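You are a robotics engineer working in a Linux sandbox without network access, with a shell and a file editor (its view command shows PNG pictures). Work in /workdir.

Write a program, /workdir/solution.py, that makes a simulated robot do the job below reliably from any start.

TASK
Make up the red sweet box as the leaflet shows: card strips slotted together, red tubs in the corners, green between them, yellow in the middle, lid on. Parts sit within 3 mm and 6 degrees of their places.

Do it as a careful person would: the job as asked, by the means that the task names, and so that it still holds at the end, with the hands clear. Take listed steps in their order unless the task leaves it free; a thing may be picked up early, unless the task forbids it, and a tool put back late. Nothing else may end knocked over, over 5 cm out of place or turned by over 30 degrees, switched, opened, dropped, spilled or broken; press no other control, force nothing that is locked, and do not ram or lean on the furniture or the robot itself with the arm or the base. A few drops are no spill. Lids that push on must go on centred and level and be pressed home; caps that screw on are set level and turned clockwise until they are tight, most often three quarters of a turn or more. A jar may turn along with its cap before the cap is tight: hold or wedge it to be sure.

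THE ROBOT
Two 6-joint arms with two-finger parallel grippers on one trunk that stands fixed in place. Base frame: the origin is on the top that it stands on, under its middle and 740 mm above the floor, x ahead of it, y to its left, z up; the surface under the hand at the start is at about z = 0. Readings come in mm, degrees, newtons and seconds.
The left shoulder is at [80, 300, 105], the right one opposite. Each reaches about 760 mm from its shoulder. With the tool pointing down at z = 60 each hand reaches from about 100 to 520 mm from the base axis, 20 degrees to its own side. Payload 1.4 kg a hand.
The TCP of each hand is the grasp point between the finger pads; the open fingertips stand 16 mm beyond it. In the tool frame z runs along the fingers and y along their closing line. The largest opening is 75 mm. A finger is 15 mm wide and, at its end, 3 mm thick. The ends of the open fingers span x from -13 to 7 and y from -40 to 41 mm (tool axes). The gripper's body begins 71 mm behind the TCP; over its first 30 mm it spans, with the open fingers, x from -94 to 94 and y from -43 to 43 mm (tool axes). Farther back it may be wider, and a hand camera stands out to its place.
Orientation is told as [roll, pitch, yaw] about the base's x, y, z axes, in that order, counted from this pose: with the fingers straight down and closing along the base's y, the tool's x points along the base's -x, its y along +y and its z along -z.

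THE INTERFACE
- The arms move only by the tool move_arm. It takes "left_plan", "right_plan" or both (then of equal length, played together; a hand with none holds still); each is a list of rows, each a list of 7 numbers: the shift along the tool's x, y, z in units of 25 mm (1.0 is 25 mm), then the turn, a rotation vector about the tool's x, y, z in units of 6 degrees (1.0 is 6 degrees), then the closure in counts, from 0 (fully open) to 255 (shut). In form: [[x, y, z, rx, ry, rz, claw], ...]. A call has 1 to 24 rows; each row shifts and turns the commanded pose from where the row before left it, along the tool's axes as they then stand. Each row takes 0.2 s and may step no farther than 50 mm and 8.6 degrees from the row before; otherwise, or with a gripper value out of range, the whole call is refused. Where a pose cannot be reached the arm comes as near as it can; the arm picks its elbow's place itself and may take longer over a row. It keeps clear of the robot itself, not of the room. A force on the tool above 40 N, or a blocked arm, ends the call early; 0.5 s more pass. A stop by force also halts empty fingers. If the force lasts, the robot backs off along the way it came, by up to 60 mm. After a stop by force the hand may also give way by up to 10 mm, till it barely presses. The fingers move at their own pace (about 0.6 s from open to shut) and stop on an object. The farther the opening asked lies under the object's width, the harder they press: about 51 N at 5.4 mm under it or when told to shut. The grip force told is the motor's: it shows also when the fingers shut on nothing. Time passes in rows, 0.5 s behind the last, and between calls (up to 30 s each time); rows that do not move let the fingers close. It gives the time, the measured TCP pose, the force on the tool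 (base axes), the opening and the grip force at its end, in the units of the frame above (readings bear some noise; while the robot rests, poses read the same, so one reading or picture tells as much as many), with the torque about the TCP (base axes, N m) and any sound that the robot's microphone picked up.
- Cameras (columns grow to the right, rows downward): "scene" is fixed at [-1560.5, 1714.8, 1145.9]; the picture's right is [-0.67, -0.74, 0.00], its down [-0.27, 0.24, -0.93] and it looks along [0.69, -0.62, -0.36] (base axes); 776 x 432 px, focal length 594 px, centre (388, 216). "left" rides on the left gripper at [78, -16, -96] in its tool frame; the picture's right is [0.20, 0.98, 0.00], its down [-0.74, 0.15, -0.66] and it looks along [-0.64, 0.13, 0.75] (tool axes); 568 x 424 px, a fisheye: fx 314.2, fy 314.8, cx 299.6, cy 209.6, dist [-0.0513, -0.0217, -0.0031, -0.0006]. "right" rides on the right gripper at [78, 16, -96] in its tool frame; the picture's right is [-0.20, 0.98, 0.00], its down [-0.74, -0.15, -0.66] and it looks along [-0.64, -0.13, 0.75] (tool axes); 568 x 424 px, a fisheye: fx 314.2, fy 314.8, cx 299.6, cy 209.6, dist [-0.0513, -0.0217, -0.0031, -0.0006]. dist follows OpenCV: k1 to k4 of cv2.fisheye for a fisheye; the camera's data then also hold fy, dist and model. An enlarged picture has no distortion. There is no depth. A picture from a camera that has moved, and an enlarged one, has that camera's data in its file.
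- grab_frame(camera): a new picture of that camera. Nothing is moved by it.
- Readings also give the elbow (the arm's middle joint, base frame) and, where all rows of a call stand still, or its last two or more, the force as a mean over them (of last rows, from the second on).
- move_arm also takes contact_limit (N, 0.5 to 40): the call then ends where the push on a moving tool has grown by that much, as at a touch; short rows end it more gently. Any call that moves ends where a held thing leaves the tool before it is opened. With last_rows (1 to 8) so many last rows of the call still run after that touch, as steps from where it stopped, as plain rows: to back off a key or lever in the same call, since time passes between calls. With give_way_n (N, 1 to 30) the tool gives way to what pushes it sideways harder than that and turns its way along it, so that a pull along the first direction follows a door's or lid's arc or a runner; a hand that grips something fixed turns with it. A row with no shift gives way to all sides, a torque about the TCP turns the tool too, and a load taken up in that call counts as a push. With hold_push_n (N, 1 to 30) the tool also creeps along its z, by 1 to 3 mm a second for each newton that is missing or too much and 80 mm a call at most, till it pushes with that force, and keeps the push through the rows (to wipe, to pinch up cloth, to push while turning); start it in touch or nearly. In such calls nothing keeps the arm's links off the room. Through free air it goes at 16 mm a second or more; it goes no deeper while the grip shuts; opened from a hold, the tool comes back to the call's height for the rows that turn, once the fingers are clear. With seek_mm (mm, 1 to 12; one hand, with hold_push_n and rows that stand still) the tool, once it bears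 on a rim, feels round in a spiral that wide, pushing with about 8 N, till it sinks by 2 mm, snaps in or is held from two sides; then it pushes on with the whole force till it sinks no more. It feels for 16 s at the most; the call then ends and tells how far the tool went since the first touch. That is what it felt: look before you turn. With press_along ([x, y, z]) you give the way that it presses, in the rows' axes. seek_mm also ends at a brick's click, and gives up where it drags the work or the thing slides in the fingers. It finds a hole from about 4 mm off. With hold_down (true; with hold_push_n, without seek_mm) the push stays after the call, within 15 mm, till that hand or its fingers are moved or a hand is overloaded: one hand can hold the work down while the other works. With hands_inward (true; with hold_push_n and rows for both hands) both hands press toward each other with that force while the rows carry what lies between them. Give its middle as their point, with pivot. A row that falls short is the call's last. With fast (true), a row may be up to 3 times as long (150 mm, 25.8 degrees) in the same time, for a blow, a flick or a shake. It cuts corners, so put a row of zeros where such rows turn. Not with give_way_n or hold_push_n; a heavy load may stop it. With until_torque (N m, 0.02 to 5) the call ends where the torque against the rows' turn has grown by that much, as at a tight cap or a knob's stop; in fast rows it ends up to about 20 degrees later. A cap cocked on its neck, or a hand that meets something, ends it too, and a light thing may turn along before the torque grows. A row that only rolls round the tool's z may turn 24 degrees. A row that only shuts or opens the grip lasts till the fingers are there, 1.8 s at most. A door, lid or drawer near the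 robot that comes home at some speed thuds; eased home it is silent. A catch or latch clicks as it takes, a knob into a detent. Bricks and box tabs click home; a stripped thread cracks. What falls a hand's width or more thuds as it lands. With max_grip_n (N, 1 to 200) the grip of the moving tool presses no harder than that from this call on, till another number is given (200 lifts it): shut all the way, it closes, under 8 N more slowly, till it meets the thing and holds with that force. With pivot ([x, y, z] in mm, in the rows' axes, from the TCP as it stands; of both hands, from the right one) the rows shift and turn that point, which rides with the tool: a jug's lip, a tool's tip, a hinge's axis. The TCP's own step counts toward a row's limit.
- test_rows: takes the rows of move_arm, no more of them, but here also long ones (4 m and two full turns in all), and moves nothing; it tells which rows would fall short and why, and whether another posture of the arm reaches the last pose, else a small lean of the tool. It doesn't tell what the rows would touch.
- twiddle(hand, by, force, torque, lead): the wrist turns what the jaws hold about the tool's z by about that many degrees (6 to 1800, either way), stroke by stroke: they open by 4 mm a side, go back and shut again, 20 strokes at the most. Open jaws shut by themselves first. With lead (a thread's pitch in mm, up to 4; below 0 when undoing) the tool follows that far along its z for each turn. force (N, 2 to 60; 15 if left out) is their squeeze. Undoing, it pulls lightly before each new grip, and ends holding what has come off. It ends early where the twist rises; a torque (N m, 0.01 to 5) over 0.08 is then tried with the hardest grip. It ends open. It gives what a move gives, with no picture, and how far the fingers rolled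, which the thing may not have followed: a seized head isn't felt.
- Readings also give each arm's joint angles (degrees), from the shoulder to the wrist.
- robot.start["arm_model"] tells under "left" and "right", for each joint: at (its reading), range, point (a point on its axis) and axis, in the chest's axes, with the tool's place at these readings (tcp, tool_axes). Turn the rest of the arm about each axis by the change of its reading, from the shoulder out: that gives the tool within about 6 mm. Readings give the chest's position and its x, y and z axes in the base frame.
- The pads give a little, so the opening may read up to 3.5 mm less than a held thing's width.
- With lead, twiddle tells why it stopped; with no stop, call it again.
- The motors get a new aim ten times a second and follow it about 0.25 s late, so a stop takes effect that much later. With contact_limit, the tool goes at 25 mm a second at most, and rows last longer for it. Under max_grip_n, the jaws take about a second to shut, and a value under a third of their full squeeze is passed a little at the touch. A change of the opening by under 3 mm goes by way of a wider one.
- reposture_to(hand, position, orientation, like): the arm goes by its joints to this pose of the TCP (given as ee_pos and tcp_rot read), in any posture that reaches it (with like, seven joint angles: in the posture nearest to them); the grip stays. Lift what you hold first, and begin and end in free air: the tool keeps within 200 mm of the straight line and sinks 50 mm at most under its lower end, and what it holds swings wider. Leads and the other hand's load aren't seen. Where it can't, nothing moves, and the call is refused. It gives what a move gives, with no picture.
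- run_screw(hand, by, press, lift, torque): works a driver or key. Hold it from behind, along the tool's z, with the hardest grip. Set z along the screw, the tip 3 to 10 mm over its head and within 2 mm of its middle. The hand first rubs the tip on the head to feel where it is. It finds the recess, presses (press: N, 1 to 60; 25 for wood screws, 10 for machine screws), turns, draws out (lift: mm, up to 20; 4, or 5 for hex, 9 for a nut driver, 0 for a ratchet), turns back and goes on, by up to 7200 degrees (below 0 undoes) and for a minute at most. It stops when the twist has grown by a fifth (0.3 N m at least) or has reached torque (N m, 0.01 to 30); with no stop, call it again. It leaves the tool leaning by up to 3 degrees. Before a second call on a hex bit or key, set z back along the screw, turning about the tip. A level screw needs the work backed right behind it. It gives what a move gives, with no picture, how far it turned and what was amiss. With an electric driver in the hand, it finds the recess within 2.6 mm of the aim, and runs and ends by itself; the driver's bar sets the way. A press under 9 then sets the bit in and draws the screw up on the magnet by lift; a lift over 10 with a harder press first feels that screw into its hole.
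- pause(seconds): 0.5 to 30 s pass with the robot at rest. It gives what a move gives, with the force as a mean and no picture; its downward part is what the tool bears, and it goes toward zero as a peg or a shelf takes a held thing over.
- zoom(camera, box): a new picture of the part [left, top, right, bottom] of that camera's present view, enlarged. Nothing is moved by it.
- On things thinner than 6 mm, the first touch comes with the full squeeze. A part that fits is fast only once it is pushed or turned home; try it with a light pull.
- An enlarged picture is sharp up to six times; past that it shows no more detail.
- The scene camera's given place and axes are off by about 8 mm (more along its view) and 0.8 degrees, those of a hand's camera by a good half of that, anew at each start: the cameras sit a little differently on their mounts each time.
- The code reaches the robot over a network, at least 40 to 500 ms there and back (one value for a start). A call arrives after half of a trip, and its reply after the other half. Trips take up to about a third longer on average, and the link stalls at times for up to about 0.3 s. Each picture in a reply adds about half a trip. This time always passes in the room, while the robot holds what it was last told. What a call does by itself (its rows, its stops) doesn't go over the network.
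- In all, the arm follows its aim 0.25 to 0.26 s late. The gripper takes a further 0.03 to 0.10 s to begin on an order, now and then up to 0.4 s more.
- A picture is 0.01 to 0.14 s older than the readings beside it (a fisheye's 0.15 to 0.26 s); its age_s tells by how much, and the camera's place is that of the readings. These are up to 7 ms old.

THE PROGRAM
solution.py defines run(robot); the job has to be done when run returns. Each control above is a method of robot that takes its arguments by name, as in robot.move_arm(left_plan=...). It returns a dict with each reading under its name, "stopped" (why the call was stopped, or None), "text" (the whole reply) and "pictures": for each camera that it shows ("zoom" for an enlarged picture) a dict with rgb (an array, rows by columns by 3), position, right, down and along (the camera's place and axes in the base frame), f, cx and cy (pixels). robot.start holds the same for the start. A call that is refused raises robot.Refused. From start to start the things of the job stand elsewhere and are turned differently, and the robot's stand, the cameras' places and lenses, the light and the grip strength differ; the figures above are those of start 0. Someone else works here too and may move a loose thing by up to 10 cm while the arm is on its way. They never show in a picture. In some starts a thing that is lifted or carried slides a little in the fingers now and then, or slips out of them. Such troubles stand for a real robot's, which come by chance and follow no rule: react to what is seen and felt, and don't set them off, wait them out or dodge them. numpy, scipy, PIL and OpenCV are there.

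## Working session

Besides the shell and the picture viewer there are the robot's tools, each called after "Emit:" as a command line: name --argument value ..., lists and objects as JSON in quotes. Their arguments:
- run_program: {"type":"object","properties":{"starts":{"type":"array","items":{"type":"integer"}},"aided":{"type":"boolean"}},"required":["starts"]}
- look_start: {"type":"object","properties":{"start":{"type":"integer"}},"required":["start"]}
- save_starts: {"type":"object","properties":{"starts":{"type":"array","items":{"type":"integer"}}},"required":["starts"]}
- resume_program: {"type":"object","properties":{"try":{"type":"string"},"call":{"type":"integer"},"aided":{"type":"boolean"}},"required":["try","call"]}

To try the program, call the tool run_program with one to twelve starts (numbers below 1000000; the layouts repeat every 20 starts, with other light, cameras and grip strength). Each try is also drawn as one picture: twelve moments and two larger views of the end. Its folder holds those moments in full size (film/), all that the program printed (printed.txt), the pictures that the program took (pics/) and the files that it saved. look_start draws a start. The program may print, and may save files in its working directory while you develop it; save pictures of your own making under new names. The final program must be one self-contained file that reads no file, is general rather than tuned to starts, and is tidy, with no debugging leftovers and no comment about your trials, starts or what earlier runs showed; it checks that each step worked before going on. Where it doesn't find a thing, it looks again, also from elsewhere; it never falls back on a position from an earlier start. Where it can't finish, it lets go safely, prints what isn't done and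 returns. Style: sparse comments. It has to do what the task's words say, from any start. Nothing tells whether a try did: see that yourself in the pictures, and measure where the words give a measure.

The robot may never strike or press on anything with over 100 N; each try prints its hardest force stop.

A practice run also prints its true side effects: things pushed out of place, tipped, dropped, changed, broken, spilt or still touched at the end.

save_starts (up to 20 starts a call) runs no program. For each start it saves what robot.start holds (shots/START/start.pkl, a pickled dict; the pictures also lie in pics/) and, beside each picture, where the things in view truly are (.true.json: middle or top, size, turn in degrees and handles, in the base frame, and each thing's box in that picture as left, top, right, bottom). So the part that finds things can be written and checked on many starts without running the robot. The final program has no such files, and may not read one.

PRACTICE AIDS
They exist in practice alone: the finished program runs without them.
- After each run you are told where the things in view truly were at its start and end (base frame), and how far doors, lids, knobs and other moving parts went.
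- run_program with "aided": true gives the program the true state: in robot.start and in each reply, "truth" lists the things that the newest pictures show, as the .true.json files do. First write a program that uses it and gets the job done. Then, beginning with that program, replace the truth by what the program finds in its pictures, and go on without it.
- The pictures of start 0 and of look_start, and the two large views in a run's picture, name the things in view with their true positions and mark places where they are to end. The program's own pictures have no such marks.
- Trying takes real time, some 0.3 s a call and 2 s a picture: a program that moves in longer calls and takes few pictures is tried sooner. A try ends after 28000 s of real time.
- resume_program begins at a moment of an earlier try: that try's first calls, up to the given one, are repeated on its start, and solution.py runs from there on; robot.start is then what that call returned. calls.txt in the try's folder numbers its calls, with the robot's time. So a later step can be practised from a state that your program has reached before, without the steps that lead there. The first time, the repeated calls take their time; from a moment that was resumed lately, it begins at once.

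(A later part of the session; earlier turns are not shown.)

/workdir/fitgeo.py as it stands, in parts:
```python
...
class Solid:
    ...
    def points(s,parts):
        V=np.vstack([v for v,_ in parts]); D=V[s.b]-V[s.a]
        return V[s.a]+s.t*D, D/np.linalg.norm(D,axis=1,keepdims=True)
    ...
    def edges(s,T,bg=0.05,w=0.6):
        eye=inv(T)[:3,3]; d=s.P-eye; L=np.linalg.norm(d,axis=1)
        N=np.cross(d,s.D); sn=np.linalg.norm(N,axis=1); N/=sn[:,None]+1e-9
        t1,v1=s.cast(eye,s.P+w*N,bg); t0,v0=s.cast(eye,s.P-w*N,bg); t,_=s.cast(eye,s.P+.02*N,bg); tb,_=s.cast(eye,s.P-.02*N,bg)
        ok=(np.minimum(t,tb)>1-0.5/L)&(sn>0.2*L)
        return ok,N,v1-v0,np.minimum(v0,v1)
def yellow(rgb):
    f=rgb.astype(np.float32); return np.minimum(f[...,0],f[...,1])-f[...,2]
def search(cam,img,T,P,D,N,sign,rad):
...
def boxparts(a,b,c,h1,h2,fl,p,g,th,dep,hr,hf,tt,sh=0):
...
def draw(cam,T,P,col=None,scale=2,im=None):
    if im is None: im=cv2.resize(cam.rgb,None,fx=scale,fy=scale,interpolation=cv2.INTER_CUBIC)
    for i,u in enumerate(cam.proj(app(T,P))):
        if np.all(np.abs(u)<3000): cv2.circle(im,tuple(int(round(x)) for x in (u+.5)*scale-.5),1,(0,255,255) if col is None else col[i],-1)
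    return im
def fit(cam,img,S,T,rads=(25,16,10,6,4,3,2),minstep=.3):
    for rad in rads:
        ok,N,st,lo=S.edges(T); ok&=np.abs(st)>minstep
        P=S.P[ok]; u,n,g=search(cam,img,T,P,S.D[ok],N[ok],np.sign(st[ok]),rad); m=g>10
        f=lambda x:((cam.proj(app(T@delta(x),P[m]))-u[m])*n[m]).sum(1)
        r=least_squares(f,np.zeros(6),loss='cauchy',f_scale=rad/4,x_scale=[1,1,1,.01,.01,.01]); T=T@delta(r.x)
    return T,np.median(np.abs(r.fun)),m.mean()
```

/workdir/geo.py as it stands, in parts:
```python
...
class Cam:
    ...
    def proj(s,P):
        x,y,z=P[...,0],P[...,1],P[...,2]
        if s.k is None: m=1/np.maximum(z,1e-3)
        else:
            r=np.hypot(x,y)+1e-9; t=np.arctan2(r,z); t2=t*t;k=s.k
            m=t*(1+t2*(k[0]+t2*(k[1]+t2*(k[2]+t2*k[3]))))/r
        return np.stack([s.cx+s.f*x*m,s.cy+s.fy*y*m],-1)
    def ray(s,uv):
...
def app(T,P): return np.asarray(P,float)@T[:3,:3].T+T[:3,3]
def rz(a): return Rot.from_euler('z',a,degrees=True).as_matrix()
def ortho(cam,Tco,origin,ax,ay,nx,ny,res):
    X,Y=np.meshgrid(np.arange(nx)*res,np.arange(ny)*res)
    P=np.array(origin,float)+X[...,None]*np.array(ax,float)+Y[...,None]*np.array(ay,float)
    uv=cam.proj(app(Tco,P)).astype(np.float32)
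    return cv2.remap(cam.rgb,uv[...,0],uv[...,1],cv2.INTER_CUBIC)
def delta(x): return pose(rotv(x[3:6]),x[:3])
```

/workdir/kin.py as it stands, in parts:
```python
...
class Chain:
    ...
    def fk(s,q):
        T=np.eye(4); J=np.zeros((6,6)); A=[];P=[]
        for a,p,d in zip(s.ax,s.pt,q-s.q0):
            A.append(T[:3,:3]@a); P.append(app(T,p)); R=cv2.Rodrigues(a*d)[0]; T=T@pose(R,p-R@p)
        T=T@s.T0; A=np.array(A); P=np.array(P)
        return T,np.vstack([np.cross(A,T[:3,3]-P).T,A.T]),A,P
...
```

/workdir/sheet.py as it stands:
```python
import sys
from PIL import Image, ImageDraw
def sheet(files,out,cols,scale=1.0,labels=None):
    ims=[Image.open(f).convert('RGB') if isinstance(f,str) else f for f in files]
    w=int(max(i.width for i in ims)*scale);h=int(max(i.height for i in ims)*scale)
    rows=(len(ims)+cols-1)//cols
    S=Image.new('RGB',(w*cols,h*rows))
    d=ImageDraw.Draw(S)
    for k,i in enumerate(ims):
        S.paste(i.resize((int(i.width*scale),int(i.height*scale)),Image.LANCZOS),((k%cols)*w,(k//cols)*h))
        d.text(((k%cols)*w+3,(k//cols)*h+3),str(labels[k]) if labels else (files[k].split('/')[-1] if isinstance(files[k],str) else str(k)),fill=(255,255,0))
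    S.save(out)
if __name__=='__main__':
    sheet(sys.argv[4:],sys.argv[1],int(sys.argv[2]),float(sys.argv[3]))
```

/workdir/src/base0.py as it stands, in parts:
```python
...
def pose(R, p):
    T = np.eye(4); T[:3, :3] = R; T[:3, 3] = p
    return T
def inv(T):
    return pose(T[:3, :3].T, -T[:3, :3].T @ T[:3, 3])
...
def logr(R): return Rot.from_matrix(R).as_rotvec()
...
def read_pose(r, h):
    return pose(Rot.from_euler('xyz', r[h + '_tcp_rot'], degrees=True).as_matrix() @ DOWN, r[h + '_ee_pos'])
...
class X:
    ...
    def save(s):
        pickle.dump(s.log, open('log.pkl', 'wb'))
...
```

Emit:
run_program --starts '[4,19]' --aided true

```text
start 4: the program ran to its end; ended at 192 s after 157 calls; force stops 0; side effects: none; picture: runs/005_start4/film.png
truly, at the start (base frame, mm): red sweet box middle [347.0, 2.0, 20.0], turned -94.0 degrees; slotted card strip middle [370.0, -150.0, 25.0], turned 0.0 degrees; slotted card strip middle [370.0, -180.0, 25.0], turned 0.0 degrees; slotted card strip middle [370.0, -210.0, 25.0], turned 0.0 degrees; slotted card strip middle [370.0, -240.0, 25.0], turned 0.0 degrees; pistachio tub middle [291.0, 364.0, 35.0], turned -115.0 degrees; red date tub middle [291.0, 280.0, 35.0], turned -68.0 degrees; red date tub middle [291.0, 196.0, 35.0], turned -71.0 degrees; kumquat tub middle [375.0, 364.0, 35.0], turned -74.0 degrees; pistachio tub middle [375.0, 280.0, 35.0], turned -77.0 degrees; red date tub middle [375.0, 196.0, 35.0], turned -80.0 degrees; pistachio tub middle [463.0, 379.0, 35.0], turned 30.0 degrees; pistachio tub middle [459.0, 280.0, 35.0], turned -86.0 degrees; red date tub middle [459.0, 196.0, 35.0], turned -89.0 degrees; sweet box lid middle [378.0, -410.0, 36.0],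 turned -108.0 degrees; white tub tray middle [375.0, 280.0, 7.0], turned -90.0 degrees
truly, at the end (base frame, mm): red sweet box middle [347.0, 2.0, 20.0], turned -94.0 degrees; slotted card strip middle [370.0, -150.0, 25.0], turned 0.0 degrees; slotted card strip middle [370.0, -180.0, 25.0], turned 0.0 degrees; slotted card strip middle [370.0, -210.0, 25.0], turned 0.0 degrees; slotted card strip middle [370.0, -240.0, 25.0], turned 0.0 degrees; pistachio tub middle [291.0, 364.0, 35.0], turned -115.0 degrees; red date tub middle [291.0, 280.0, 35.0], turned -68.0 degrees; red date tub middle [291.0, 196.0, 35.0], turned -71.0 degrees; kumquat tub middle [375.0, 364.0, 35.0], turned -74.0 degrees; pistachio tub middle [375.0, 280.0, 35.0], turned -77.0 degrees; red date tub middle [375.0, 196.0, 35.0], turned -80.0 degrees; pistachio tub middle [463.0, 379.0, 35.0], turned 30.0 degrees; pistachio tub middle [459.0, 280.0, 35.0], turned -86.0 degrees; red date tub middle [459.0, 196.0, 35.0], turned -89.0 degrees; sweet box lid middle [378.0, -410.0, 36.0], turned -108.0 degrees; white tub tray middle [375.0, 280.0, 7.0], turned -90.0 degrees

start 19: the program ran to its end; ended at 189 s after 157 calls; force stops 0; side effects: none; picture: runs/005_start19/film.png
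truly, at the start (base frame, mm): red sweet box middle [218.0, -55.0, 20.0], turned -93.0 degrees; slotted card strip middle [242.0, -219.0, 25.0], turned -6.0 degrees; slotted card strip middle [239.0, -249.0, 25.0], turned -6.0 degrees; slotted card strip middle [236.0, -279.0, 25.0], turned -6.0 degrees; slotted card strip middle [232.0, -309.0, 25.0], turned -6.0 degrees; pistachio tub middle [181.0, 301.0, 35.0], turned -114.0 degrees; red date tub middle [185.0, 133.0, 35.0], turned -70.0 degrees; kumquat tub middle [265.0, 303.0, 35.0], turned -73.0 degrees; pistachio tub middle [267.0, 219.0, 35.0], turned -76.0 degrees; red date tub middle [269.0, 135.0, 35.0], turned -79.0 degrees; pistachio tub middle [349.0, 305.0, 35.0], turned -82.0 degrees; pistachio tub middle [351.0, 221.0, 35.0], turned -85.0 degrees; red date tub middle [353.0, 137.0, 35.0], turned -88.0 degrees; sweet box lid middle [316.0, -495.0, 36.0], turned -112.0 degrees; white tub tray middle [267.0, 219.0, 7.0], turned -89.0 degrees; strip rack middle [237.0, -264.0, 10.0], turned -96.0 degrees
truly, at the end (base frame, mm): red sweet box middle [218.0, -55.0, 20.0], turned -93.0 degrees; slotted card strip middle [242.0, -219.0, 25.0], turned -6.0 degrees; slotted card strip middle [239.0, -249.0, 25.0], turned -6.0 degrees; slotted card strip middle [236.0, -279.0, 25.0], turned -6.0 degrees; slotted card strip middle [232.0, -309.0, 25.0], turned -6.0 degrees; pistachio tub middle [181.0, 301.0, 35.0], turned -114.0 degrees; red date tub middle [183.0, 217.0, 35.0], turned -67.0 degrees; kumquat tub middle [265.0, 303.0, 35.0], turned -73.0 degrees; pistachio tub middle [267.0, 219.0, 35.0], turned -76.0 degrees; red date tub middle [269.0, 135.0, 35.0], turned -79.0 degrees; pistachio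 tub middle [349.0, 305.0, 35.0], turned -82.0 degrees; pistachio tub middle [351.0, 221.0, 35.0], turned -85.0 degrees; red date tub middle [353.0, 137.0, 35.0], turned -88.0 degrees; sweet box lid middle [316.0, -495.0, 36.0], turned -112.0 degrees; strip rack middle [237.0, -264.0, 10.0], turned -96.0 degrees; sweet set leaflet middle [521.0, -56.0, 133.0], turned -87.0 degrees
```

```bash
cd /workdir && cat > t2.py <<'E'
exec(open('/workdir/fitgeo.py').read())
exec(open('/workdir/kin.py').read().split('\n',1)[1])
from sheet import sheet
x0=np.array([93,95.2,98.2,21.6,35,6,31.5,1.9,3.8,5,35,29,1.3])
S=Solid(boxparts(*x0),5.0)
out={}
for s,W in ((4,pose(rz(-4),[347,2,0])),(19,pose(rz(-3),[218,-55,0]))):
    L=pickle.load(open(f'runs/005_start{s}/log.pkl','rb')); res=[]; Ep={'left':np.eye(4),'right':np.eye(4)}
    for i,l in enumerate(L):
        if l['tag']!='box': continue
        c=Cam(l['pic']); img=gaussian_filter(yellow(c.rgb),.6); h=l['cam']
        best=None
        for E in (Ep[h],np.eye(4)):
            T,e,fr=fit(c,img,S,inv(c.T@E)@W,(40,30,25,16,10,6,4,3,2,2))
            if best is None or fr/(e+.3)>best[2]/(best[1]+.3): best=(T,e,fr)
            if e<.3 and fr>.4: break
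        T,e,fr=best
        Tc=W@inv(T); R=read_pose(l['read'],h)
        if e<.3 and fr>.35: Ep[h]=inv(c.T)@Tc; res.append((i,h,l['read'],c.T,Tc))
        print(s,i,h,round(e,2),round(fr,2),np.degrees(logr(Tc[:3,:3]@c.T[:3,:3].T)).round(2),(Tc[:3,3]-c.T[:3,3]).round(1),l['read'][h+'_tcp_rot'])
    out[s]=res
pickle.dump(out,open('tmp/armdata.pkl','wb'))
E
time python3 t2.py | awk 'NR%2==0'
```

```text
4 39 right 0.43 0.65 [1.81 0.71 3.77] [ 0.1  4.7 -3.6] [4.5, 8.6, 119.8]
4 41 right 0.35 0.71 [ 2.56 -1.14  4.37] [-8.5 -0.9  2.5] [1.7, 6.3, -13.4]
4 44 right 0.33 0.68 [ 0.91 -1.07  4.43] [-4.8 -2.8  0.4] [-1.4, -19.1, 26.7]
4 46 right 0.27 0.69 [ 1.35 -0.2   4.37] [-8.5 -0.4  1.9] [0.6, -12.4, -9.7]
4 48 right 0.34 0.56 [ 2.87 -1.63  4.2 ] [-9.2 -0.7  2.1] [2.9, 13.9, -24.5]
4 51 right 0.28 0.61 [ 1.91 -2.01  4.49] [1.5 4.2 0.7] [-6.5, -19.3, 113.3]
4 53 right 0.33 0.72 [ 1.57 -0.04  4.34] [ 1.5  3.4 -0.8] [-4.7, 0.1, 108.5]
4 56 right 0.43 0.69 [ 2.11 -1.18  4.39] [-1.7 -1.2 -2.4] [1.4, -9.9, 62.5]
4 58 right 0.38 0.68 [ 2.41 -0.65  4.48] [-8.2 -1.7  1.6] [-0.7, -0.5, -0.8]
4 60 right 0.38 0.62 [ 2.21 -1.71  4.75] [ 0.8 -0.2 -1.8] [4.6, -16.0, 75.0]
4 70 left 0.26 0.67 [-0.91 -1.69  0.35] [  4.9  -7.2 -10. ] [-3.4, -15.6, -24.1]
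4 72 left 0.23 0.59 [-0.88 -1.84  0.12] [  2.5  -6.6 -11.7] [2.3, -6.2, -26.0]
4 75 left 0.27 0.72 [-0.77 -1.94  0.13] [ -4.  -13.8  -8.8] [-3.8, -15.2, -86.3]
4 77 left 0.25 0.65 [-1.08 -1.41  0.51] [ -3.2 -12.1 -10.8] [1.3, -6.1, -92.6]
4 79 left 0.2 0.54 [-0.75 -1.73  0.09] [  3.4  -3.6 -10.8] [0.0, -9.3, 2.1]
4 82 left 0.22 0.72 [-1.15 -1.87  0.21] [ -0.5  -9.9 -14. ] [-1.7, -2.5, -48.2]
4 84 left 0.22 0.61 [-0.92 -1.83  0.33] [  2.9  -5.9 -13. ] [-2.0, -3.0, -23.6]
19 38 right 0.19 0.59 [-0.34 -1.24 -3.74] [ 4.4  3.6 -2.2] [-0.6, -7.3, -14.6]
19 40 right 0.22 0.73 [-0.3  -2.2  -3.66] [-6.6  0.1  0.8] [3.1, 8.5, 119.6]
19 42 right 0.22 0.61 [-0.78 -1.47 -3.42] [-4.6  6.1 -0.7] [-0.5, 0.0, 57.9]
19 45 right 0.27 0.59 [-1.13 -1.14 -3.79] [-6.3 -0.1  2.4] [3.7, -5.6, 114.4]
19 47 right 0.23 0.66 [-0.65 -1.53 -3.4 ] [-3.5  6.  -1.4] [-4.7, -0.4, 46.5]
19 50 right 0.2 0.65 [-1.04 -1.35 -3.72] [-3.3  5.  -0.4] [5.0, 2.1, 62.5]
19 52 right 0.28 0.67 [ 0.7  -0.69 -3.74] [ 0.3  4.1 -1.4] [-2.2, -20.7, 26.0]
19 54 right 0.19 0.58 [-1.04 -1.44 -3.33] [-0.3  6.5 -1.8] [0.5, 4.2, 25.6]
19 57 right 0.26 0.58 [-0.78 -0.27 -3.59] [-6.5  1.   1.8] [-4.1, -13.1, 99.2]
19 59 right 0.23 0.71 [-1.96 -0.7  -3.61] [ 4.9  3.2 -4.9] [3.3, 12.9, -25.9]
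19 69 left 0.24 0.6 [ 0.98 -2.11 -2.14] [-3.  -2.6 -6.3] [-3.9, -0.4, 2.4]
19 71 left 0.3 0.69 [ 1.11 -1.53 -2.77] [-4.8 -3.4 -5.3] [1.5, 3.0, 4.8]
19 73 left 0.29 0.56 [ 0.34 -2.69 -2.07] [ 0.2 -2.  -2.3] [-4.7, -20.5, -102.7]
19 76 left 0.31 0.82 [ 1.63 -1.65 -2.08] [-2.9 -2.7 -5.4] [2.5, -18.3, -10.0]
19 78 left 0.28 0.66 [ 1.85 -1.52 -2.12] [-2.1 -2.6 -5.9] [5.6, -18.4, -13.2]
19 81 left 0.23 0.79 [ 0.37 -2.58 -2.24] [-1.1 -2.  -0.9] [-4.9, -15.9, -98.7]
19 83 left 0.28 0.64 [ 1.5  -1.96 -1.98] [-1.9 -1.8 -4.5] [-3.7, -16.8, -23.2]
19 85 left 0.28 0.54 [ 1.37 -2.39 -2.12] [-1.4 -1.8 -1.8] [2.2, -18.3, -75.3]
real	0m45.792s
user	0m45.063s
sys	0m0.641s
```

```bash
cd /workdir && sed -i 's/if e<.3 and fr>.35: Ep/if e<.5 and fr>.35: Ep/; s/if e<.3 and fr>.4: break/if e<.45 and fr>.4: break/' t2.py && python3 t2.py >/dev/null && cat > t3.py <<'E'
exec(open('/workdir/kin.py').read())
D=pickle.load(open('tmp/armdata.pkl','rb'))
np.set_printoptions(precision=2,suppress=True,linewidth=160)
for s in D:
    st=pickle.load(open(f'shots/{s}/start.pkl','rb'))
    for h in('right','left'):
        ch=Chain(st,h); X0=inv(read_pose(st,h))@Cam(st['pictures'][h]).T
        obs=[o for o in D[s] if o[1]==h]
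        Q=[np.radians(o[2][h+'_joint angles'])[ch.use] for o in obs]
        def feats(q,r):
            T,J,A,P=ch.fk(q)
            pts=[((P[1]+P[2])/2,1.0,1),((P[2]+P[3])/2,1.0,2),(P[3],.4,2),(P[4],.35,3),(P[5],.35,4),(app(T,[-20,0,-95]),.7,5)]
            g=np.array([sum(np.cross(p-P[j],[0,0,-9.81*m])@A[j] for p,m,k in pts if k>=j) for j in range(6)])/1000
            w=np.r_[r[h+'_wrist_force'],np.array(r[h+'_wrist_torque'])*1000]
            return g,J.T@w/1000
        F=[feats(q,o[2]) for q,o in zip(Q,obs)]
        for mode in (0,1,2,3):
            def f(x):
                res=[]
                for q,o,(g,fr) in zip(Q,obs,F):
                    d=x[:6].copy()
                    if mode>=1: d+=x[15:21]*g
                    if mode==2: d+=x[21:27]*np.tanh(g/.1)
                    if mode==3: d+=x[21:27]*np.tanh(fr/np.array([.5,.5,.5,.1,.1,.05]))
                    Tt=ch.fk(q+np.radians(d))[0]@inv(ch.fk(q)[0])@read_pose(o[2],h)
                    To=pose(rz(x[14]),[x[12],x[13],0])@o[4]@inv(X0@delta(np.r_[x[6:9],np.radians(x[9:12])]))
                    E=inv(Tt)@To; res+=[E[:3,3]/.7,np.degrees(logr(E[:3,:3]))/.15]
                return np.concatenate(res+[x[:6]/2,x[6:9]/5,x[9:12]/.6,x[12:15]/.3,x[15:21]/.5,x[21:27]/.5])
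            r=least_squares(f,np.zeros(27)); e=r.fun[:6*len(obs)].reshape(-1,6)*[.7,.7,.7,.15,.15,.15]
            print(s,h,mode,len(obs),'rms',e.std(0),'off',r.x[:6],'cam',r.x[6:12]); 
            if mode: print('      k',r.x[15:21],'b',r.x[21:27])
E
python3 t3.py
```

```text
4 right 0 20 rms [0.57 0.6  0.64 0.18 0.17 0.17] off [ 1.18 -0.09  0.23 -1.95 -0.91 -3.68] cam [ 1.95 -0.21 -3.8   0.17  0.58 -0.03]
4 right 1 20 rms [0.55 0.57 0.56 0.19 0.16 0.17] off [ 1.08 -0.76  0.69 -1.91 -0.94 -3.64] cam [ 1.92 -0.89 -3.23  0.22  0.55 -0.06]
      k [ 0.    0.05 -0.07  0.32  0.56  0.09] b [0. 0. 0. 0. 0. 0.]
4 right 2 20 rms [0.55 0.57 0.56 0.2  0.16 0.16] off [ 1.07 -0.73  0.77 -1.93 -0.94 -3.63] cam [ 1.92 -0.92 -3.21  0.22  0.55 -0.06]
      k [ 0.    0.05 -0.09  0.1   0.42  0.03] b [ 0.   -0.05  0.05  0.08  0.04  0.29]
4 right 3 20 rms [0.43 0.41 0.47 0.19 0.13 0.15] off [ 1.1  -1.17  0.18 -1.93 -0.92 -3.63] cam [ 1.86 -0.91 -3.31  0.24  0.57 -0.03]
      k [0.   0.09 0.02 0.32 0.64 0.1 ] b [ 0.14 -0.13  0.06 -0.06  0.03 -0.01]
4 left 0 15 rms [0.53 0.81 0.67 0.21 0.11 0.19] off [ 1.43 -0.2   0.65 -2.22  0.52  0.66] cam [ 0.93 -0.4  10.54 -0.27  0.14 -0.01]
4 left 1 15 rms [0.52 0.8  0.64 0.21 0.09 0.2 ] off [ 1.36 -1.25  1.06 -2.23  0.52  0.71] cam [ 0.98 -0.88 11.   -0.25  0.16 -0.  ]
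      k [-0.    0.08 -0.05  0.22  0.32  0.07] b [0. 0. 0. 0. 0. 0.]
4 left 2 15 rms [0.52 0.8  0.64 0.21 0.09 0.19] off [ 1.35 -1.21  0.98 -2.2   0.52  0.72] cam [ 1.   -1.05 11.11 -0.23  0.16 -0.  ]
      k [ 0.    0.09 -0.05  0.22  0.15  0.04] b [-0.   -0.08  0.06  0.01  0.07  0.36]
4 left 3 15 rms [0.56 0.77 0.62 0.21 0.08 0.18] off [ 1.36 -1.2   0.87 -2.19  0.53  0.69] cam [ 0.94 -0.82 11.21 -0.28  0.15 -0.01]
      k [ 0.    0.08 -0.02  0.23  0.33  0.08] b [ 0.06 -0.02 -0.01 -0.    0.05 -0.01]
19 right 0 20 rms [0.61 0.73 0.47 0.14 0.17 0.2 ] off [ 0.32 -0.43  1.63 -1.19  1.6   3.8 ] cam [-0.2   5.03 -1.92 -0.05 -0.19  0.34]
19 right 1 20 rms [0.56 0.61 0.44 0.14 0.11 0.19] off [ 0.29 -0.85  1.17 -0.73  1.59  3.82] cam [-0.16  3.36 -0.28  0.02 -0.22  0.31]
      k [-0.    0.04  0.01  0.75  0.5  -0.1 ] b [0. 0. 0. 0. 0. 0.]
19 right 2 20 rms [0.49 0.61 0.44 0.13 0.09 0.18] off [ 0.3  -0.64  1.57 -0.78  1.6   3.8 ] cam [-0.15  3.43 -0.46  0.05 -0.2   0.32]
      k [ 0.    0.03 -0.08  0.02  0.65 -0.04] b [-0.   -0.04  0.1   0.22 -0.02 -0.42]
19 right 3 20 rms [0.39 0.34 0.37 0.12 0.11 0.15] off [ 0.35 -1.14  0.12 -0.5   1.6   3.81] cam [-0.27  2.74  0.47  0.03 -0.2   0.31]
      k [ 0.    0.1   0.13  0.74  0.48 -0.04] b [ 0.29 -0.04 -0.08  0.02 -0.04 -0.05]
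19 left 0 15 rms [0.71 0.86 0.6  0.11 0.19 0.17] off [ 0.98  0.67 -0.18 -0.57  1.67 -1.87] cam [-4.49  0.33 -1.43 -0.13  0.15  0.52]
19 left 1 15 rms [0.72 0.83 0.58 0.12 0.17 0.17] off [ 0.98  0.72 -0.89 -0.43  1.62 -1.86] cam [-4.42 -0.5  -0.76 -0.14  0.18  0.55]
      k [-0.   -0.01  0.08  0.37  0.42  0.02] b [0. 0. 0. 0. 0. 0.]
19 left 2 15 rms [0.73 0.84 0.59 0.12 0.16 0.17] off [ 0.97  0.67 -0.91 -0.37  1.61 -1.86] cam [-4.43 -0.74 -0.57 -0.15  0.18  0.55]
      k [-0.   -0.01  0.08  0.37  0.14  0.01] b [-0.    0.04 -0.06  0.01  0.09  0.07]
19 left 3 15 rms [0.71 0.8  0.53 0.1  0.15 0.17] off [ 1.01  0.59 -0.94 -0.44  1.6  -1.9 ] cam [-4.36 -0.48 -0.77 -0.13  0.2   0.56]
      k [-0.    0.01  0.08  0.42  0.55  0.02] b [ 0.04 -0.05 -0.01 -0.02  0.08 -0.01]
```

```bash
cd /workdir
python3 - <<'E'
import pickle
from sheet import sheet
from PIL import Image
L=pickle.load(open('runs/005_start19/log.pkl','rb'))
F=[l for l in L if l['tag']=='fingerz']
for l in F: print(l['cam'],l['read'][l['cam']+'_opening'],l['pic']['f'],l['pic']['cx'],l['pic']['cy'])
sheet([Image.fromarray(F[i]['pic']['rgb']) for i in (1,2,4,7,8,10)],'tmp/a.png',3,.9)
E
```

```text
left 75.0 562.6 282.8 187.3
left 49.0 562.6 282.8 187.3
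left 25.1 562.6 282.8 187.3
left 6.0 562.6 282.8 187.3
left 0.0 562.6 282.8 187.3
left 75.0 562.6 282.8 187.3
right 75.0 562.6 282.8 187.3
right 49.0 562.6 282.8 187.3
right 25.1 562.6 282.8 187.3
right 6.0 562.6 282.8 187.3
right 0.0 562.6 282.8 187.3
right 75.0 562.6 282.8 187.3
```

View /workdir/tmp/a.png

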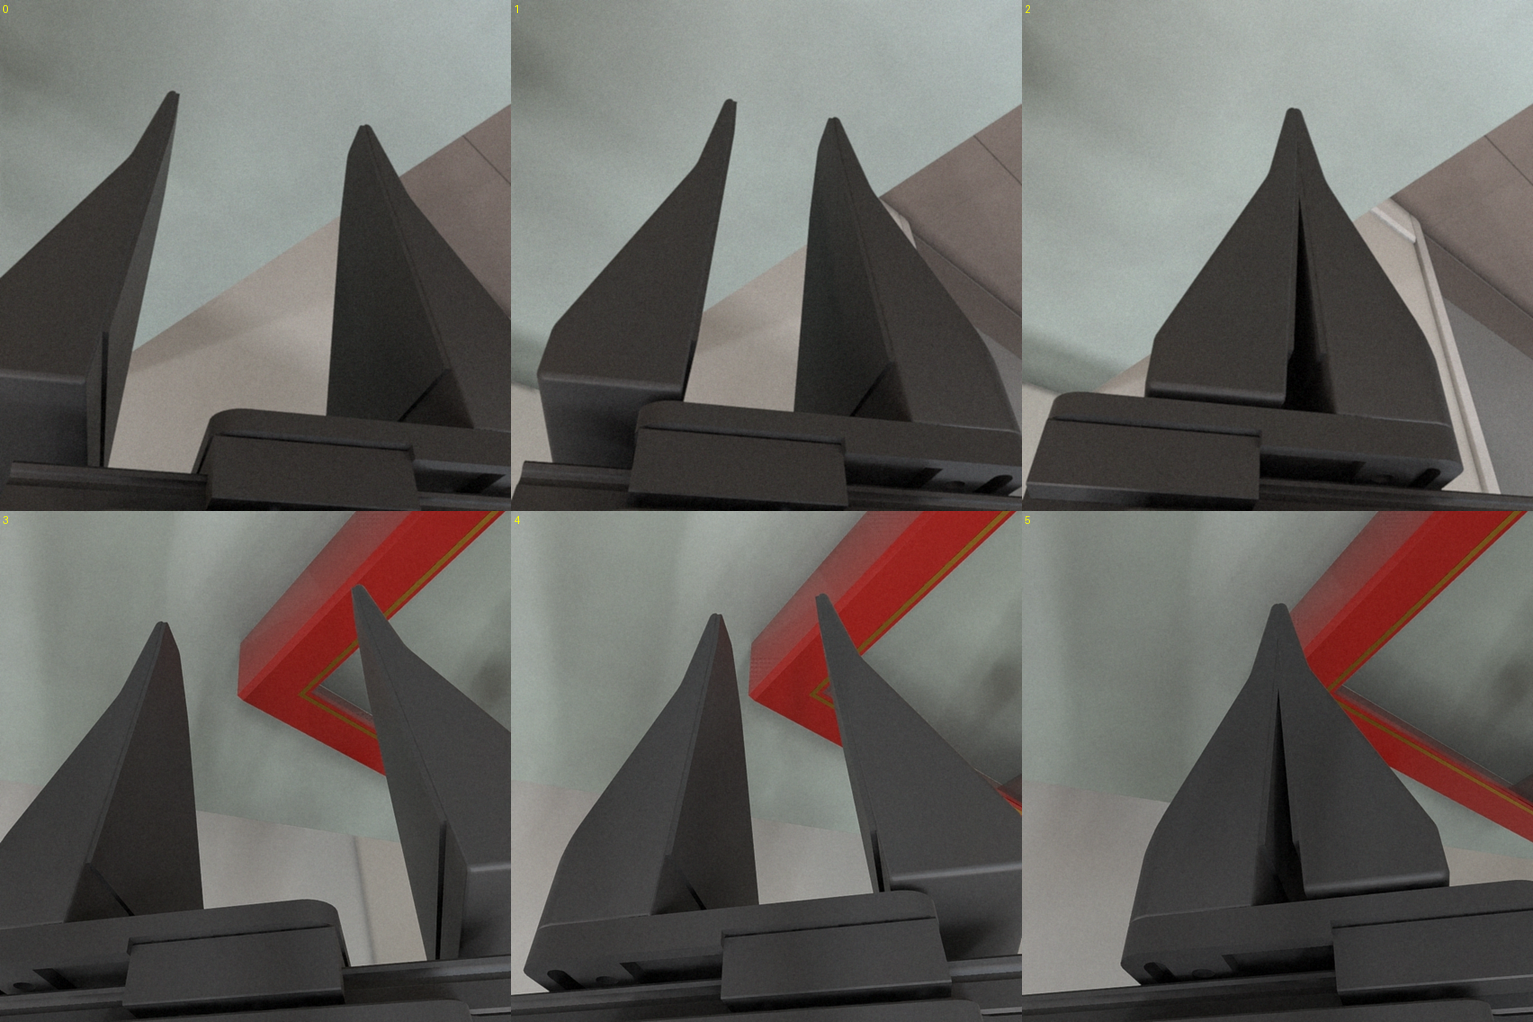

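```bash
cd /workdir && cat > t4.py <<'E'
exec(open('/workdir/fitgeo.py').read())
np.set_printoptions(precision=1,suppress=True,linewidth=160)
L=pickle.load(open('runs/005_start19/log.pkl','rb'))
F=[l for l in L if l['tag']=='fingerz']
def tri(h,s,obs):
    A=np.zeros((3,3));b=np.zeros(3)
    for i,u in obs:
        l=F[i]; c=Cam(l['pic']); X=inv(read_pose(l['read'],h))@c.T; d=X[:3,:3]@c.ray(np.array(u)/.9); o=X[:3,3]-[0,s*l['read'][h+'_opening']/2,0]
        M=np.eye(3)-np.outer(d,d); A+=M; b+=M@o
    return np.linalg.solve(A,b)
for n,s,o in (('tipA',-1,[(1,(174,92)),(2,(220,100)),(4,(269,108))]),('kneeA',-1,[(1,(132,155)),(2,(187,163)),(4,(249,174))]),('k2A',-1,[(2,(42,328)),(4,(133,340))]),
  ('baseA',-1,[(2,(27,373)),(4,(124,385))]),('baseiA',-1,[(2,(176,392)),(4,(264,403))]),('tipB',1,[(1,(365,125)),(2,(323,118)),(4,(275,108))]),('fkB',1,[(1,(348,157)),(2,(308,152))]),('kneeB',1,[(1,(412,200)),(2,(360,190)),(4,(305,182))]),('notchB',1,[(1,(445,370)),(2,(379,364))])):
    print(n,tri('left',s,o))
for n,s,o in (('tipA',-1,[(7,(163,111)),(8,(205,103)),(10,(254,93))]),('kneeA',-1,[(7,(121,181)),(8,(169,172)),(10,(228,164))]),('tipB',1,[(7,(358,74)),(8,(311,83)),(10,(260,93))]),('kneeB',1,[(7,(408,137)),(8,(351,146)),(10,(289,160))]),('fkA',-1,[(7,(180,144)),(8,(221,137))])):
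    print(n,tri('right',s,o))
E
python3 t4.py; python3 - <<'E'
from PIL import Image
im=Image.open('/workdir/shots/5/pics/000_scene.png').crop((260,120,520,260)).resize((1040,560),Image.LANCZOS); im.save('/workdir/tmp/a.png')
E
```

```text
tipA [ 7.3  2.8 12.5]
kneeA [  9.3  -2.7 -16.2]
k2A [ 11.5 -19.3 -57.8]
baseA [ 10.8 -19.3 -64. ]
baseiA [  8.7   0.2 -63.6]
tipB [ 7.3  4.6 12.6]
fkB [-7.7  5.3 16.9]
kneeB [  9.    9.7 -16. ]
notchB [  4.1   8.6 -53.3]
tipA [ 8.3  1.1 13.9]
kneeA [  9.3  -4.5 -13.2]
tipB [ 9.5  3.  12.5]
kneeB [  9.8   9.  -14.8]
fkA [-4.9  1.6 16. ]
```

View /workdir/tmp/a.png

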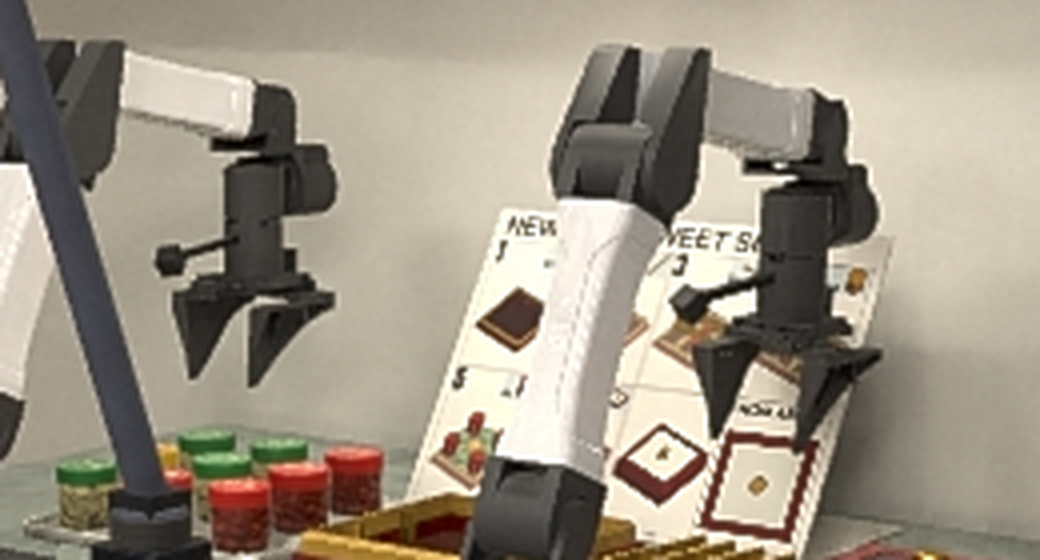

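```bash
cd /workdir && cat > t5.py <<'E'
exec(open('/workdir/fitgeo.py').read())
from sheet import sheet
np.set_printoptions(precision=2,suppress=True,linewidth=160)
def fparts(x,w):
    t0,f0,z1,n1,t1,f1,i1,n2,t2,f2,i2=x; out=[]
    secs=[(16,7.5,-7.5+f0,0,t0),(z1,n1,f1,i1,t1),(-54,n2,f2,i2,t2)]
    for s in(-1,1):
        sec=lambda z,n,f,i,t:[(xx,s*(w/2+yy),z) for xx,yy in ((n,i),(n,t),(f,i),(f,i+1))]
        for a,b in zip(secs,secs[1:]): out.append((np.array(sec(*a)+sec(*b),float),(-1,-1)))
    return out
x0=np.array([2.2,0,-13,9,6.5,-16,.3,11,22,-35,2.])
obs=[];Xs=[]
for s in (19,4):
    L=pickle.load(open(f'runs/005_start{s}/log.pkl','rb'))
    for h in('left','right'):
        F=[l for l in L if l['tag'] in('fingerz','finger') and l['cam']==h][:10]
        X=inv(inv(read_pose(F[0]['read'],h))@Cam(F[0]['pic']).T)
        cs=[(Cam(l['pic']),l['read'][h+'_opening']) for l in F]; cs=[(c,w,gaussian_filter(c.rgb.max(2).astype(float),.7)) for c,w in cs]
        obs.append(cs); Xs.append(X)
X0=list(Xs)
for it,rad in enumerate((30,20,12,8,5,3,2,2,1.5)):
    O=[]
    for gi,cs in enumerate(obs):
        for c,w,img in cs:
            S=Solid(fparts(x0,w),2.0); ok,N,st,lo=S.edges(Xs[gi],bg=0,w=.1); k=np.flatnonzero(ok&(np.abs(st)>.5)&(S.P[:,2]>-50)); sc=c.f/314
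            u,n,g=search(c,img,Xs[gi],S.P[k],S.D[k],N[k],np.sign(st[k]),rad*sc); m=g>12
            O.append((gi,c,w,S,k[m],u[m],n[m]))
    def f(x):
        r=[((c.proj(app(Xs[gi]@delta(x[11+6*gi:17+6*gi]),S.points(fparts(x[:11],w))[0][k]))-u)*n).sum(1) for gi,c,w,S,k,u,n in O]
        for gi in range(4):
            E=inv(X0[gi])@Xs[gi]@delta(x[11+6*gi:17+6*gi]); r.append(np.degrees(logr(E[:3,:3]))/.3)
        return np.concatenate(r+[(x[:11]-x0)*(3 if it<3 else .3)])
    r=least_squares(f,np.r_[x0,np.zeros(24)],loss='soft_l1',f_scale=rad/4,x_scale=np.r_[np.ones(11),[1,1,1,.01,.01,.01]*4],max_nfev=8)
    x0=r.x[:11]; Xs=[T@delta(r.x[11+6*gi:17+6*gi]) for gi,T in enumerate(Xs)]
    print(x0,np.median(np.abs(r.fun)))
for a,b in zip(X0,Xs): print(inv(b)[:3,3]-inv(a)[:3,3],np.degrees(logr(b[:3,:3].T@a[:3,:3])))
ims=[]
for gi,j in((0,3),(1,1),(3,5)):
    c,w,img=obs[gi][j]; S=Solid(fparts(x0,w),2.0); ok,*_=S.edges(Xs[gi]); ims.append(Image.fromarray(draw(c,Xs[gi],S.P[ok],scale=1)[60:460]))
sheet(ims,'tmp/a.png',3,1)
E
time python3 t5.py
```

```text
[  2.42   3.1  -11.92  10.25   7.   -23.52   0.43  12.71  23.76 -55.51   2.96] 0.8218281316413747
[  2.51   2.71 -11.91   9.73   6.99 -26.21   0.54  12.7   23.67 -59.03   3.12] 0.6069406305135399
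[  2.52   2.57 -11.82   9.43   7.06 -26.46   0.6   12.36  23.78 -60.19   3.15] 0.5279324745333098
[  2.56   2.41 -11.74   8.66   7.12 -27.58   0.65  10.43  23.95 -63.24   3.22] 0.4898908606474117
[  2.6    2.4  -11.61   8.43   7.23 -27.67   0.68   9.9   24.22 -64.02   3.27] 0.4526075932088508
[  2.65   2.43 -11.48   8.21   7.32 -27.67   0.7    9.41  24.48 -64.62   3.31] 0.40862104973498253
[  2.74   2.57 -11.11   7.74   7.54 -27.69   0.72   8.17  25.32 -65.72   3.44] 0.31081044713563444
[  2.76   2.64 -11.05   7.64   7.6  -27.68   0.72   7.99  25.42 -65.93   3.46] 0.3022880629514357
[  2.79   2.68 -11.05   7.63   7.62 -27.64   0.72   7.97  25.42 -66.06   3.48] 0.2969606145852875
[ 2.61 -4.41  0.93] [-0.11 -0.29 -0.01]
[ 0.5  -0.6  -0.23] [-0.03 -0.14  0.68]
[-5.67  1.94 10.72] [ 0.04 -0.48 -0.27]
[ 2.42  2.7  -1.51] [-0.47  0.02  0.19]
real	0m11.965s
user	0m16.237s
sys	0m0.228s
```

View /workdir/tmp/a.png

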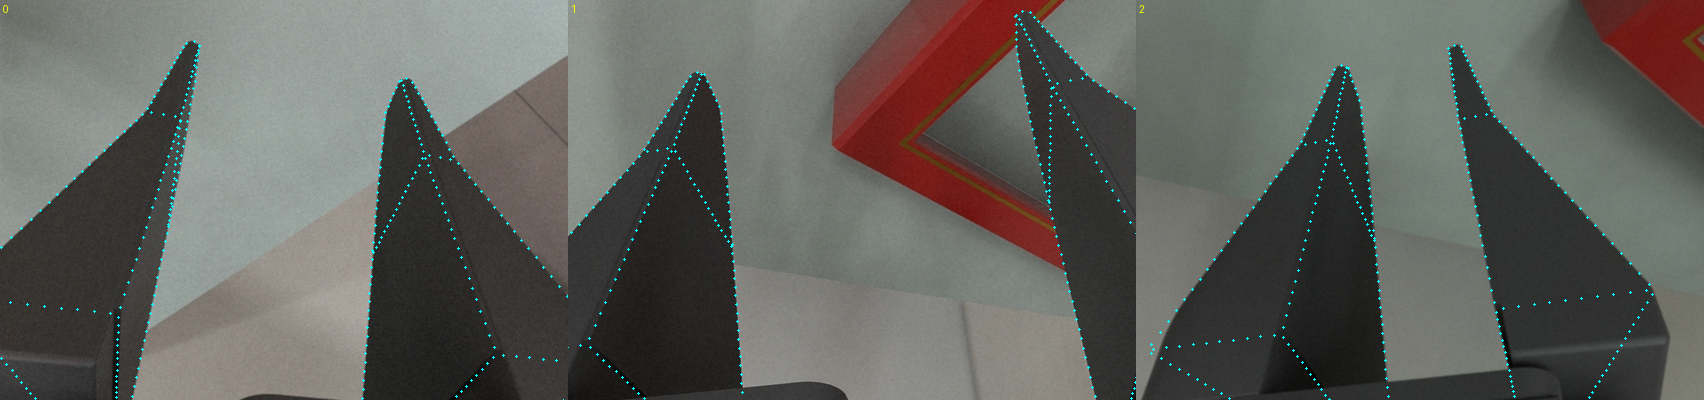

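```bash
cd /workdir
cat > t6.py <<'E'
exec(open('/workdir/fitgeo.py').read())
exec(open('/workdir/kin.py').read().split('\n',1)[1])
from sheet import sheet
D=pickle.load(open('tmp/armdata.pkl','rb'))
def calib(s,h):
    st=pickle.load(open(f'shots/{s}/start.pkl','rb'))
    ch=Chain(st,h); X0=inv(read_pose(st,h))@Cam(st['pictures'][h]).T
    obs=[o for o in D[s] if o[1]==h]
    def cam(x,r):
        q=np.radians(r[h+'_joint angles'])[ch.use]
        return ch.fk(q+np.radians(x[:6]))[0]@inv(ch.fk(q)[0])@read_pose(r,h)@X0@delta(np.r_[x[6:9],np.radians(x[9:12])])
    def f(x):
        res=[]
        for o in obs:
            E=inv(cam(x,o[2]))@o[4]; res+=[E[:3,3]/.7,np.degrees(logr(E[:3,:3]))/.15]
        return np.concatenate(res+[x[:6]/2,x[6:9]/5,x[9:12]/.6])
    x=least_squares(f,np.zeros(12)).x
    return lambda r:cam(x,r)
if __name__=='__main__':
  out={}
  for s in(4,19):
    L=pickle.load(open(f'runs/005_start{s}/log.pkl','rb')); cf={h:calib(s,h) for h in('left','right')}
    for l in L: l['Tc']=cf[l['cam']](l['read'])
    out[s]=L
  pickle.dump(out,open('tmp/cal.pkl','wb'))
  L=out[4]; ims=[]
  W=pose(rz(-18),[378,-410,0])
  for l in [l for l in L if l['tag']=='lid'][:3]:
    ims.append(Image.fromarray(ortho(Cam(l['pic']),inv(l['Tc'])@W,[-120,-120,44],[1,0,0],[0,1,0],480,480,.5)))
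  L=out[19]
  for l in [l for l in L if l['tag']=='tubs'][:3]:
    ims.append(Image.fromarray(ortho(Cam(l['pic']),inv(l['Tc']),[267-120,219-120,62],[1,0,0],[0,1,0],480,480,.5)))
  sheet(ims,'tmp/a.png',3,1)
E
python3 t6.py
```

```text
(no output)
```

View /workdir/tmp/a.png

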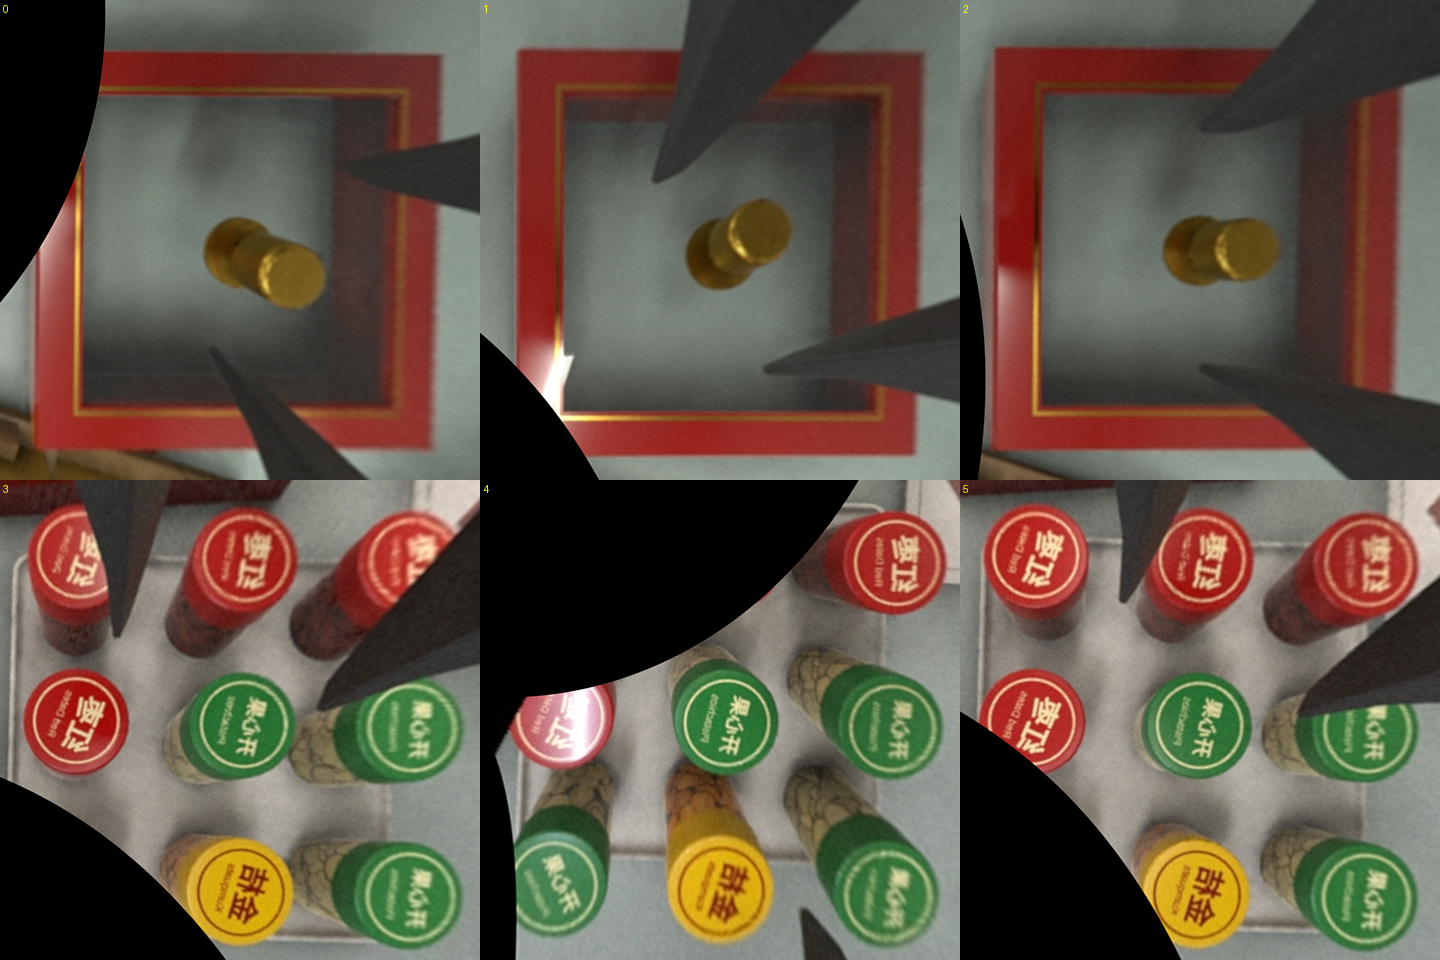

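```bash
cd /workdir && cat > t7.py <<'E'
exec(open('/workdir/fitgeo.py').read())
np.set_printoptions(precision=2,suppress=True,linewidth=160)
C=pickle.load(open('tmp/cal.pkl','rb'))
x0=np.array([93,95.2,98.2,21.6,35,6,31.5,1.9,3.8,5,35,29,1.3])
import copy
def redparts(x): return [(v,(1,1) if m==RED else (0,0)) for v,m in boxparts(*x)]
for s,W in ((4,pose(rz(-4),[347,2,0])),(19,pose(rz(-3),[218,-55,0]))):
  for h in('right','left'):
    L=[l for l in C[s] if l['tag']=='box' and l['cam']==h][:10]
    cams=[Cam(l['pic']) for l in L]; imgs=[gaussian_filter(yellow(c.rgb),.6) for c in cams]; Ts=[inv(l['Tc'])@W for l in L]
    rim=[gaussian_filter(c.rgb[...,0].astype(float)-c.rgb[...,1],.6) for c in cams]
    xb=x0.copy(); k0=np.array([314.2,314.8,299.6,209.6]); kk=k0.copy()
    def setk(k):
        for c in cams: c.f,c.fy,c.cx,c.cy=k
    for rad in(5,3,2,2):
        S=Solid(boxparts(*xb),4.0); O=[]; setk(kk)
        for c,img,ri,T in zip(cams,imgs,rim,Ts):
            ok,N,st,lo=S.edges(T); k=np.flatnonzero(ok&(np.abs(st)>.45)); u,n,g=search(c,img,T,S.P[k],S.D[k],N[k],np.sign(st[k]),rad); m=g>14
            k2=np.flatnonzero(ok&(np.abs(S.P[:,:2]).max(1)>103.9)&(np.abs(st)>.04)&(np.abs(st)<.06)&(S.P[:,2]>1)); u2,n2,g2=search(c,ri,T,S.P[k2],S.D[k2],N[k2],-np.sign(st[k2]),rad); m2=g2>20
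            O.append((np.r_[k[m],k2[m2]],np.vstack([u[m],u2[m2]]),np.vstack([n[m],n2[m2]])))
        def f(x):
            setk(x[13:17]); P,_=S.points(boxparts(*x[:13]))
            return np.concatenate([((c.proj(app(T@delta(x[17+6*i:23+6*i]),P[k]))-u)*n).sum(1) for i,(c,T,(k,u,n)) in enumerate(zip(cams,Ts,O))]+[(x[:13]-xb)*.5,(x[13:17]-k0)*.05])
        r=least_squares(f,np.r_[xb,kk,np.zeros(6*len(L))],loss='cauchy',f_scale=.5,x_scale=np.r_[np.ones(17),[1,1,1,.01,.01,.01]*len(L)],max_nfev=8)
        xb=r.x[:13];kk=r.x[13:17]; Ts=[T@delta(r.x[17+6*i:23+6*i]) for i,T in enumerate(Ts)]
    print(s,h,xb,kk,np.median(np.abs(r.fun)).round(3),np.mean([inv(T)[2,3]-l['Tc'][2,3] for T,l in zip(Ts,L)]).round(1))
E
time python3 t7.py
```

```text
4 right [92.67 95.34 98.18 20.89 33.4   5.65 31.59  1.79  4.26  4.77 34.52 26.53  1.97] [313.98 314.29 300.92 212.4 ] 0.16 -0.9
4 left [92.58 94.91 98.26 21.22 32.98  5.92 31.48  1.79  4.07  4.95 34.84 28.67  1.24] [313.92 314.33 299.96 210.81] 0.121 -0.8
19 right [92.9  95.37 98.22 21.36 33.89  8.32 31.54  1.84  3.98  5.01 34.68 28.12  0.86] [315.35 316.32 301.16 211.64] 0.126 0.4
19 left [92.82 95.22 98.06 21.18 34.58  5.98 31.57  1.83  4.12  5.05 34.97 28.74  0.84] [314.43 315.07 301.27 211.47] 0.142 -0.0
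real	0m14.661s
user	0m20.442s
sys	0m0.260s
```

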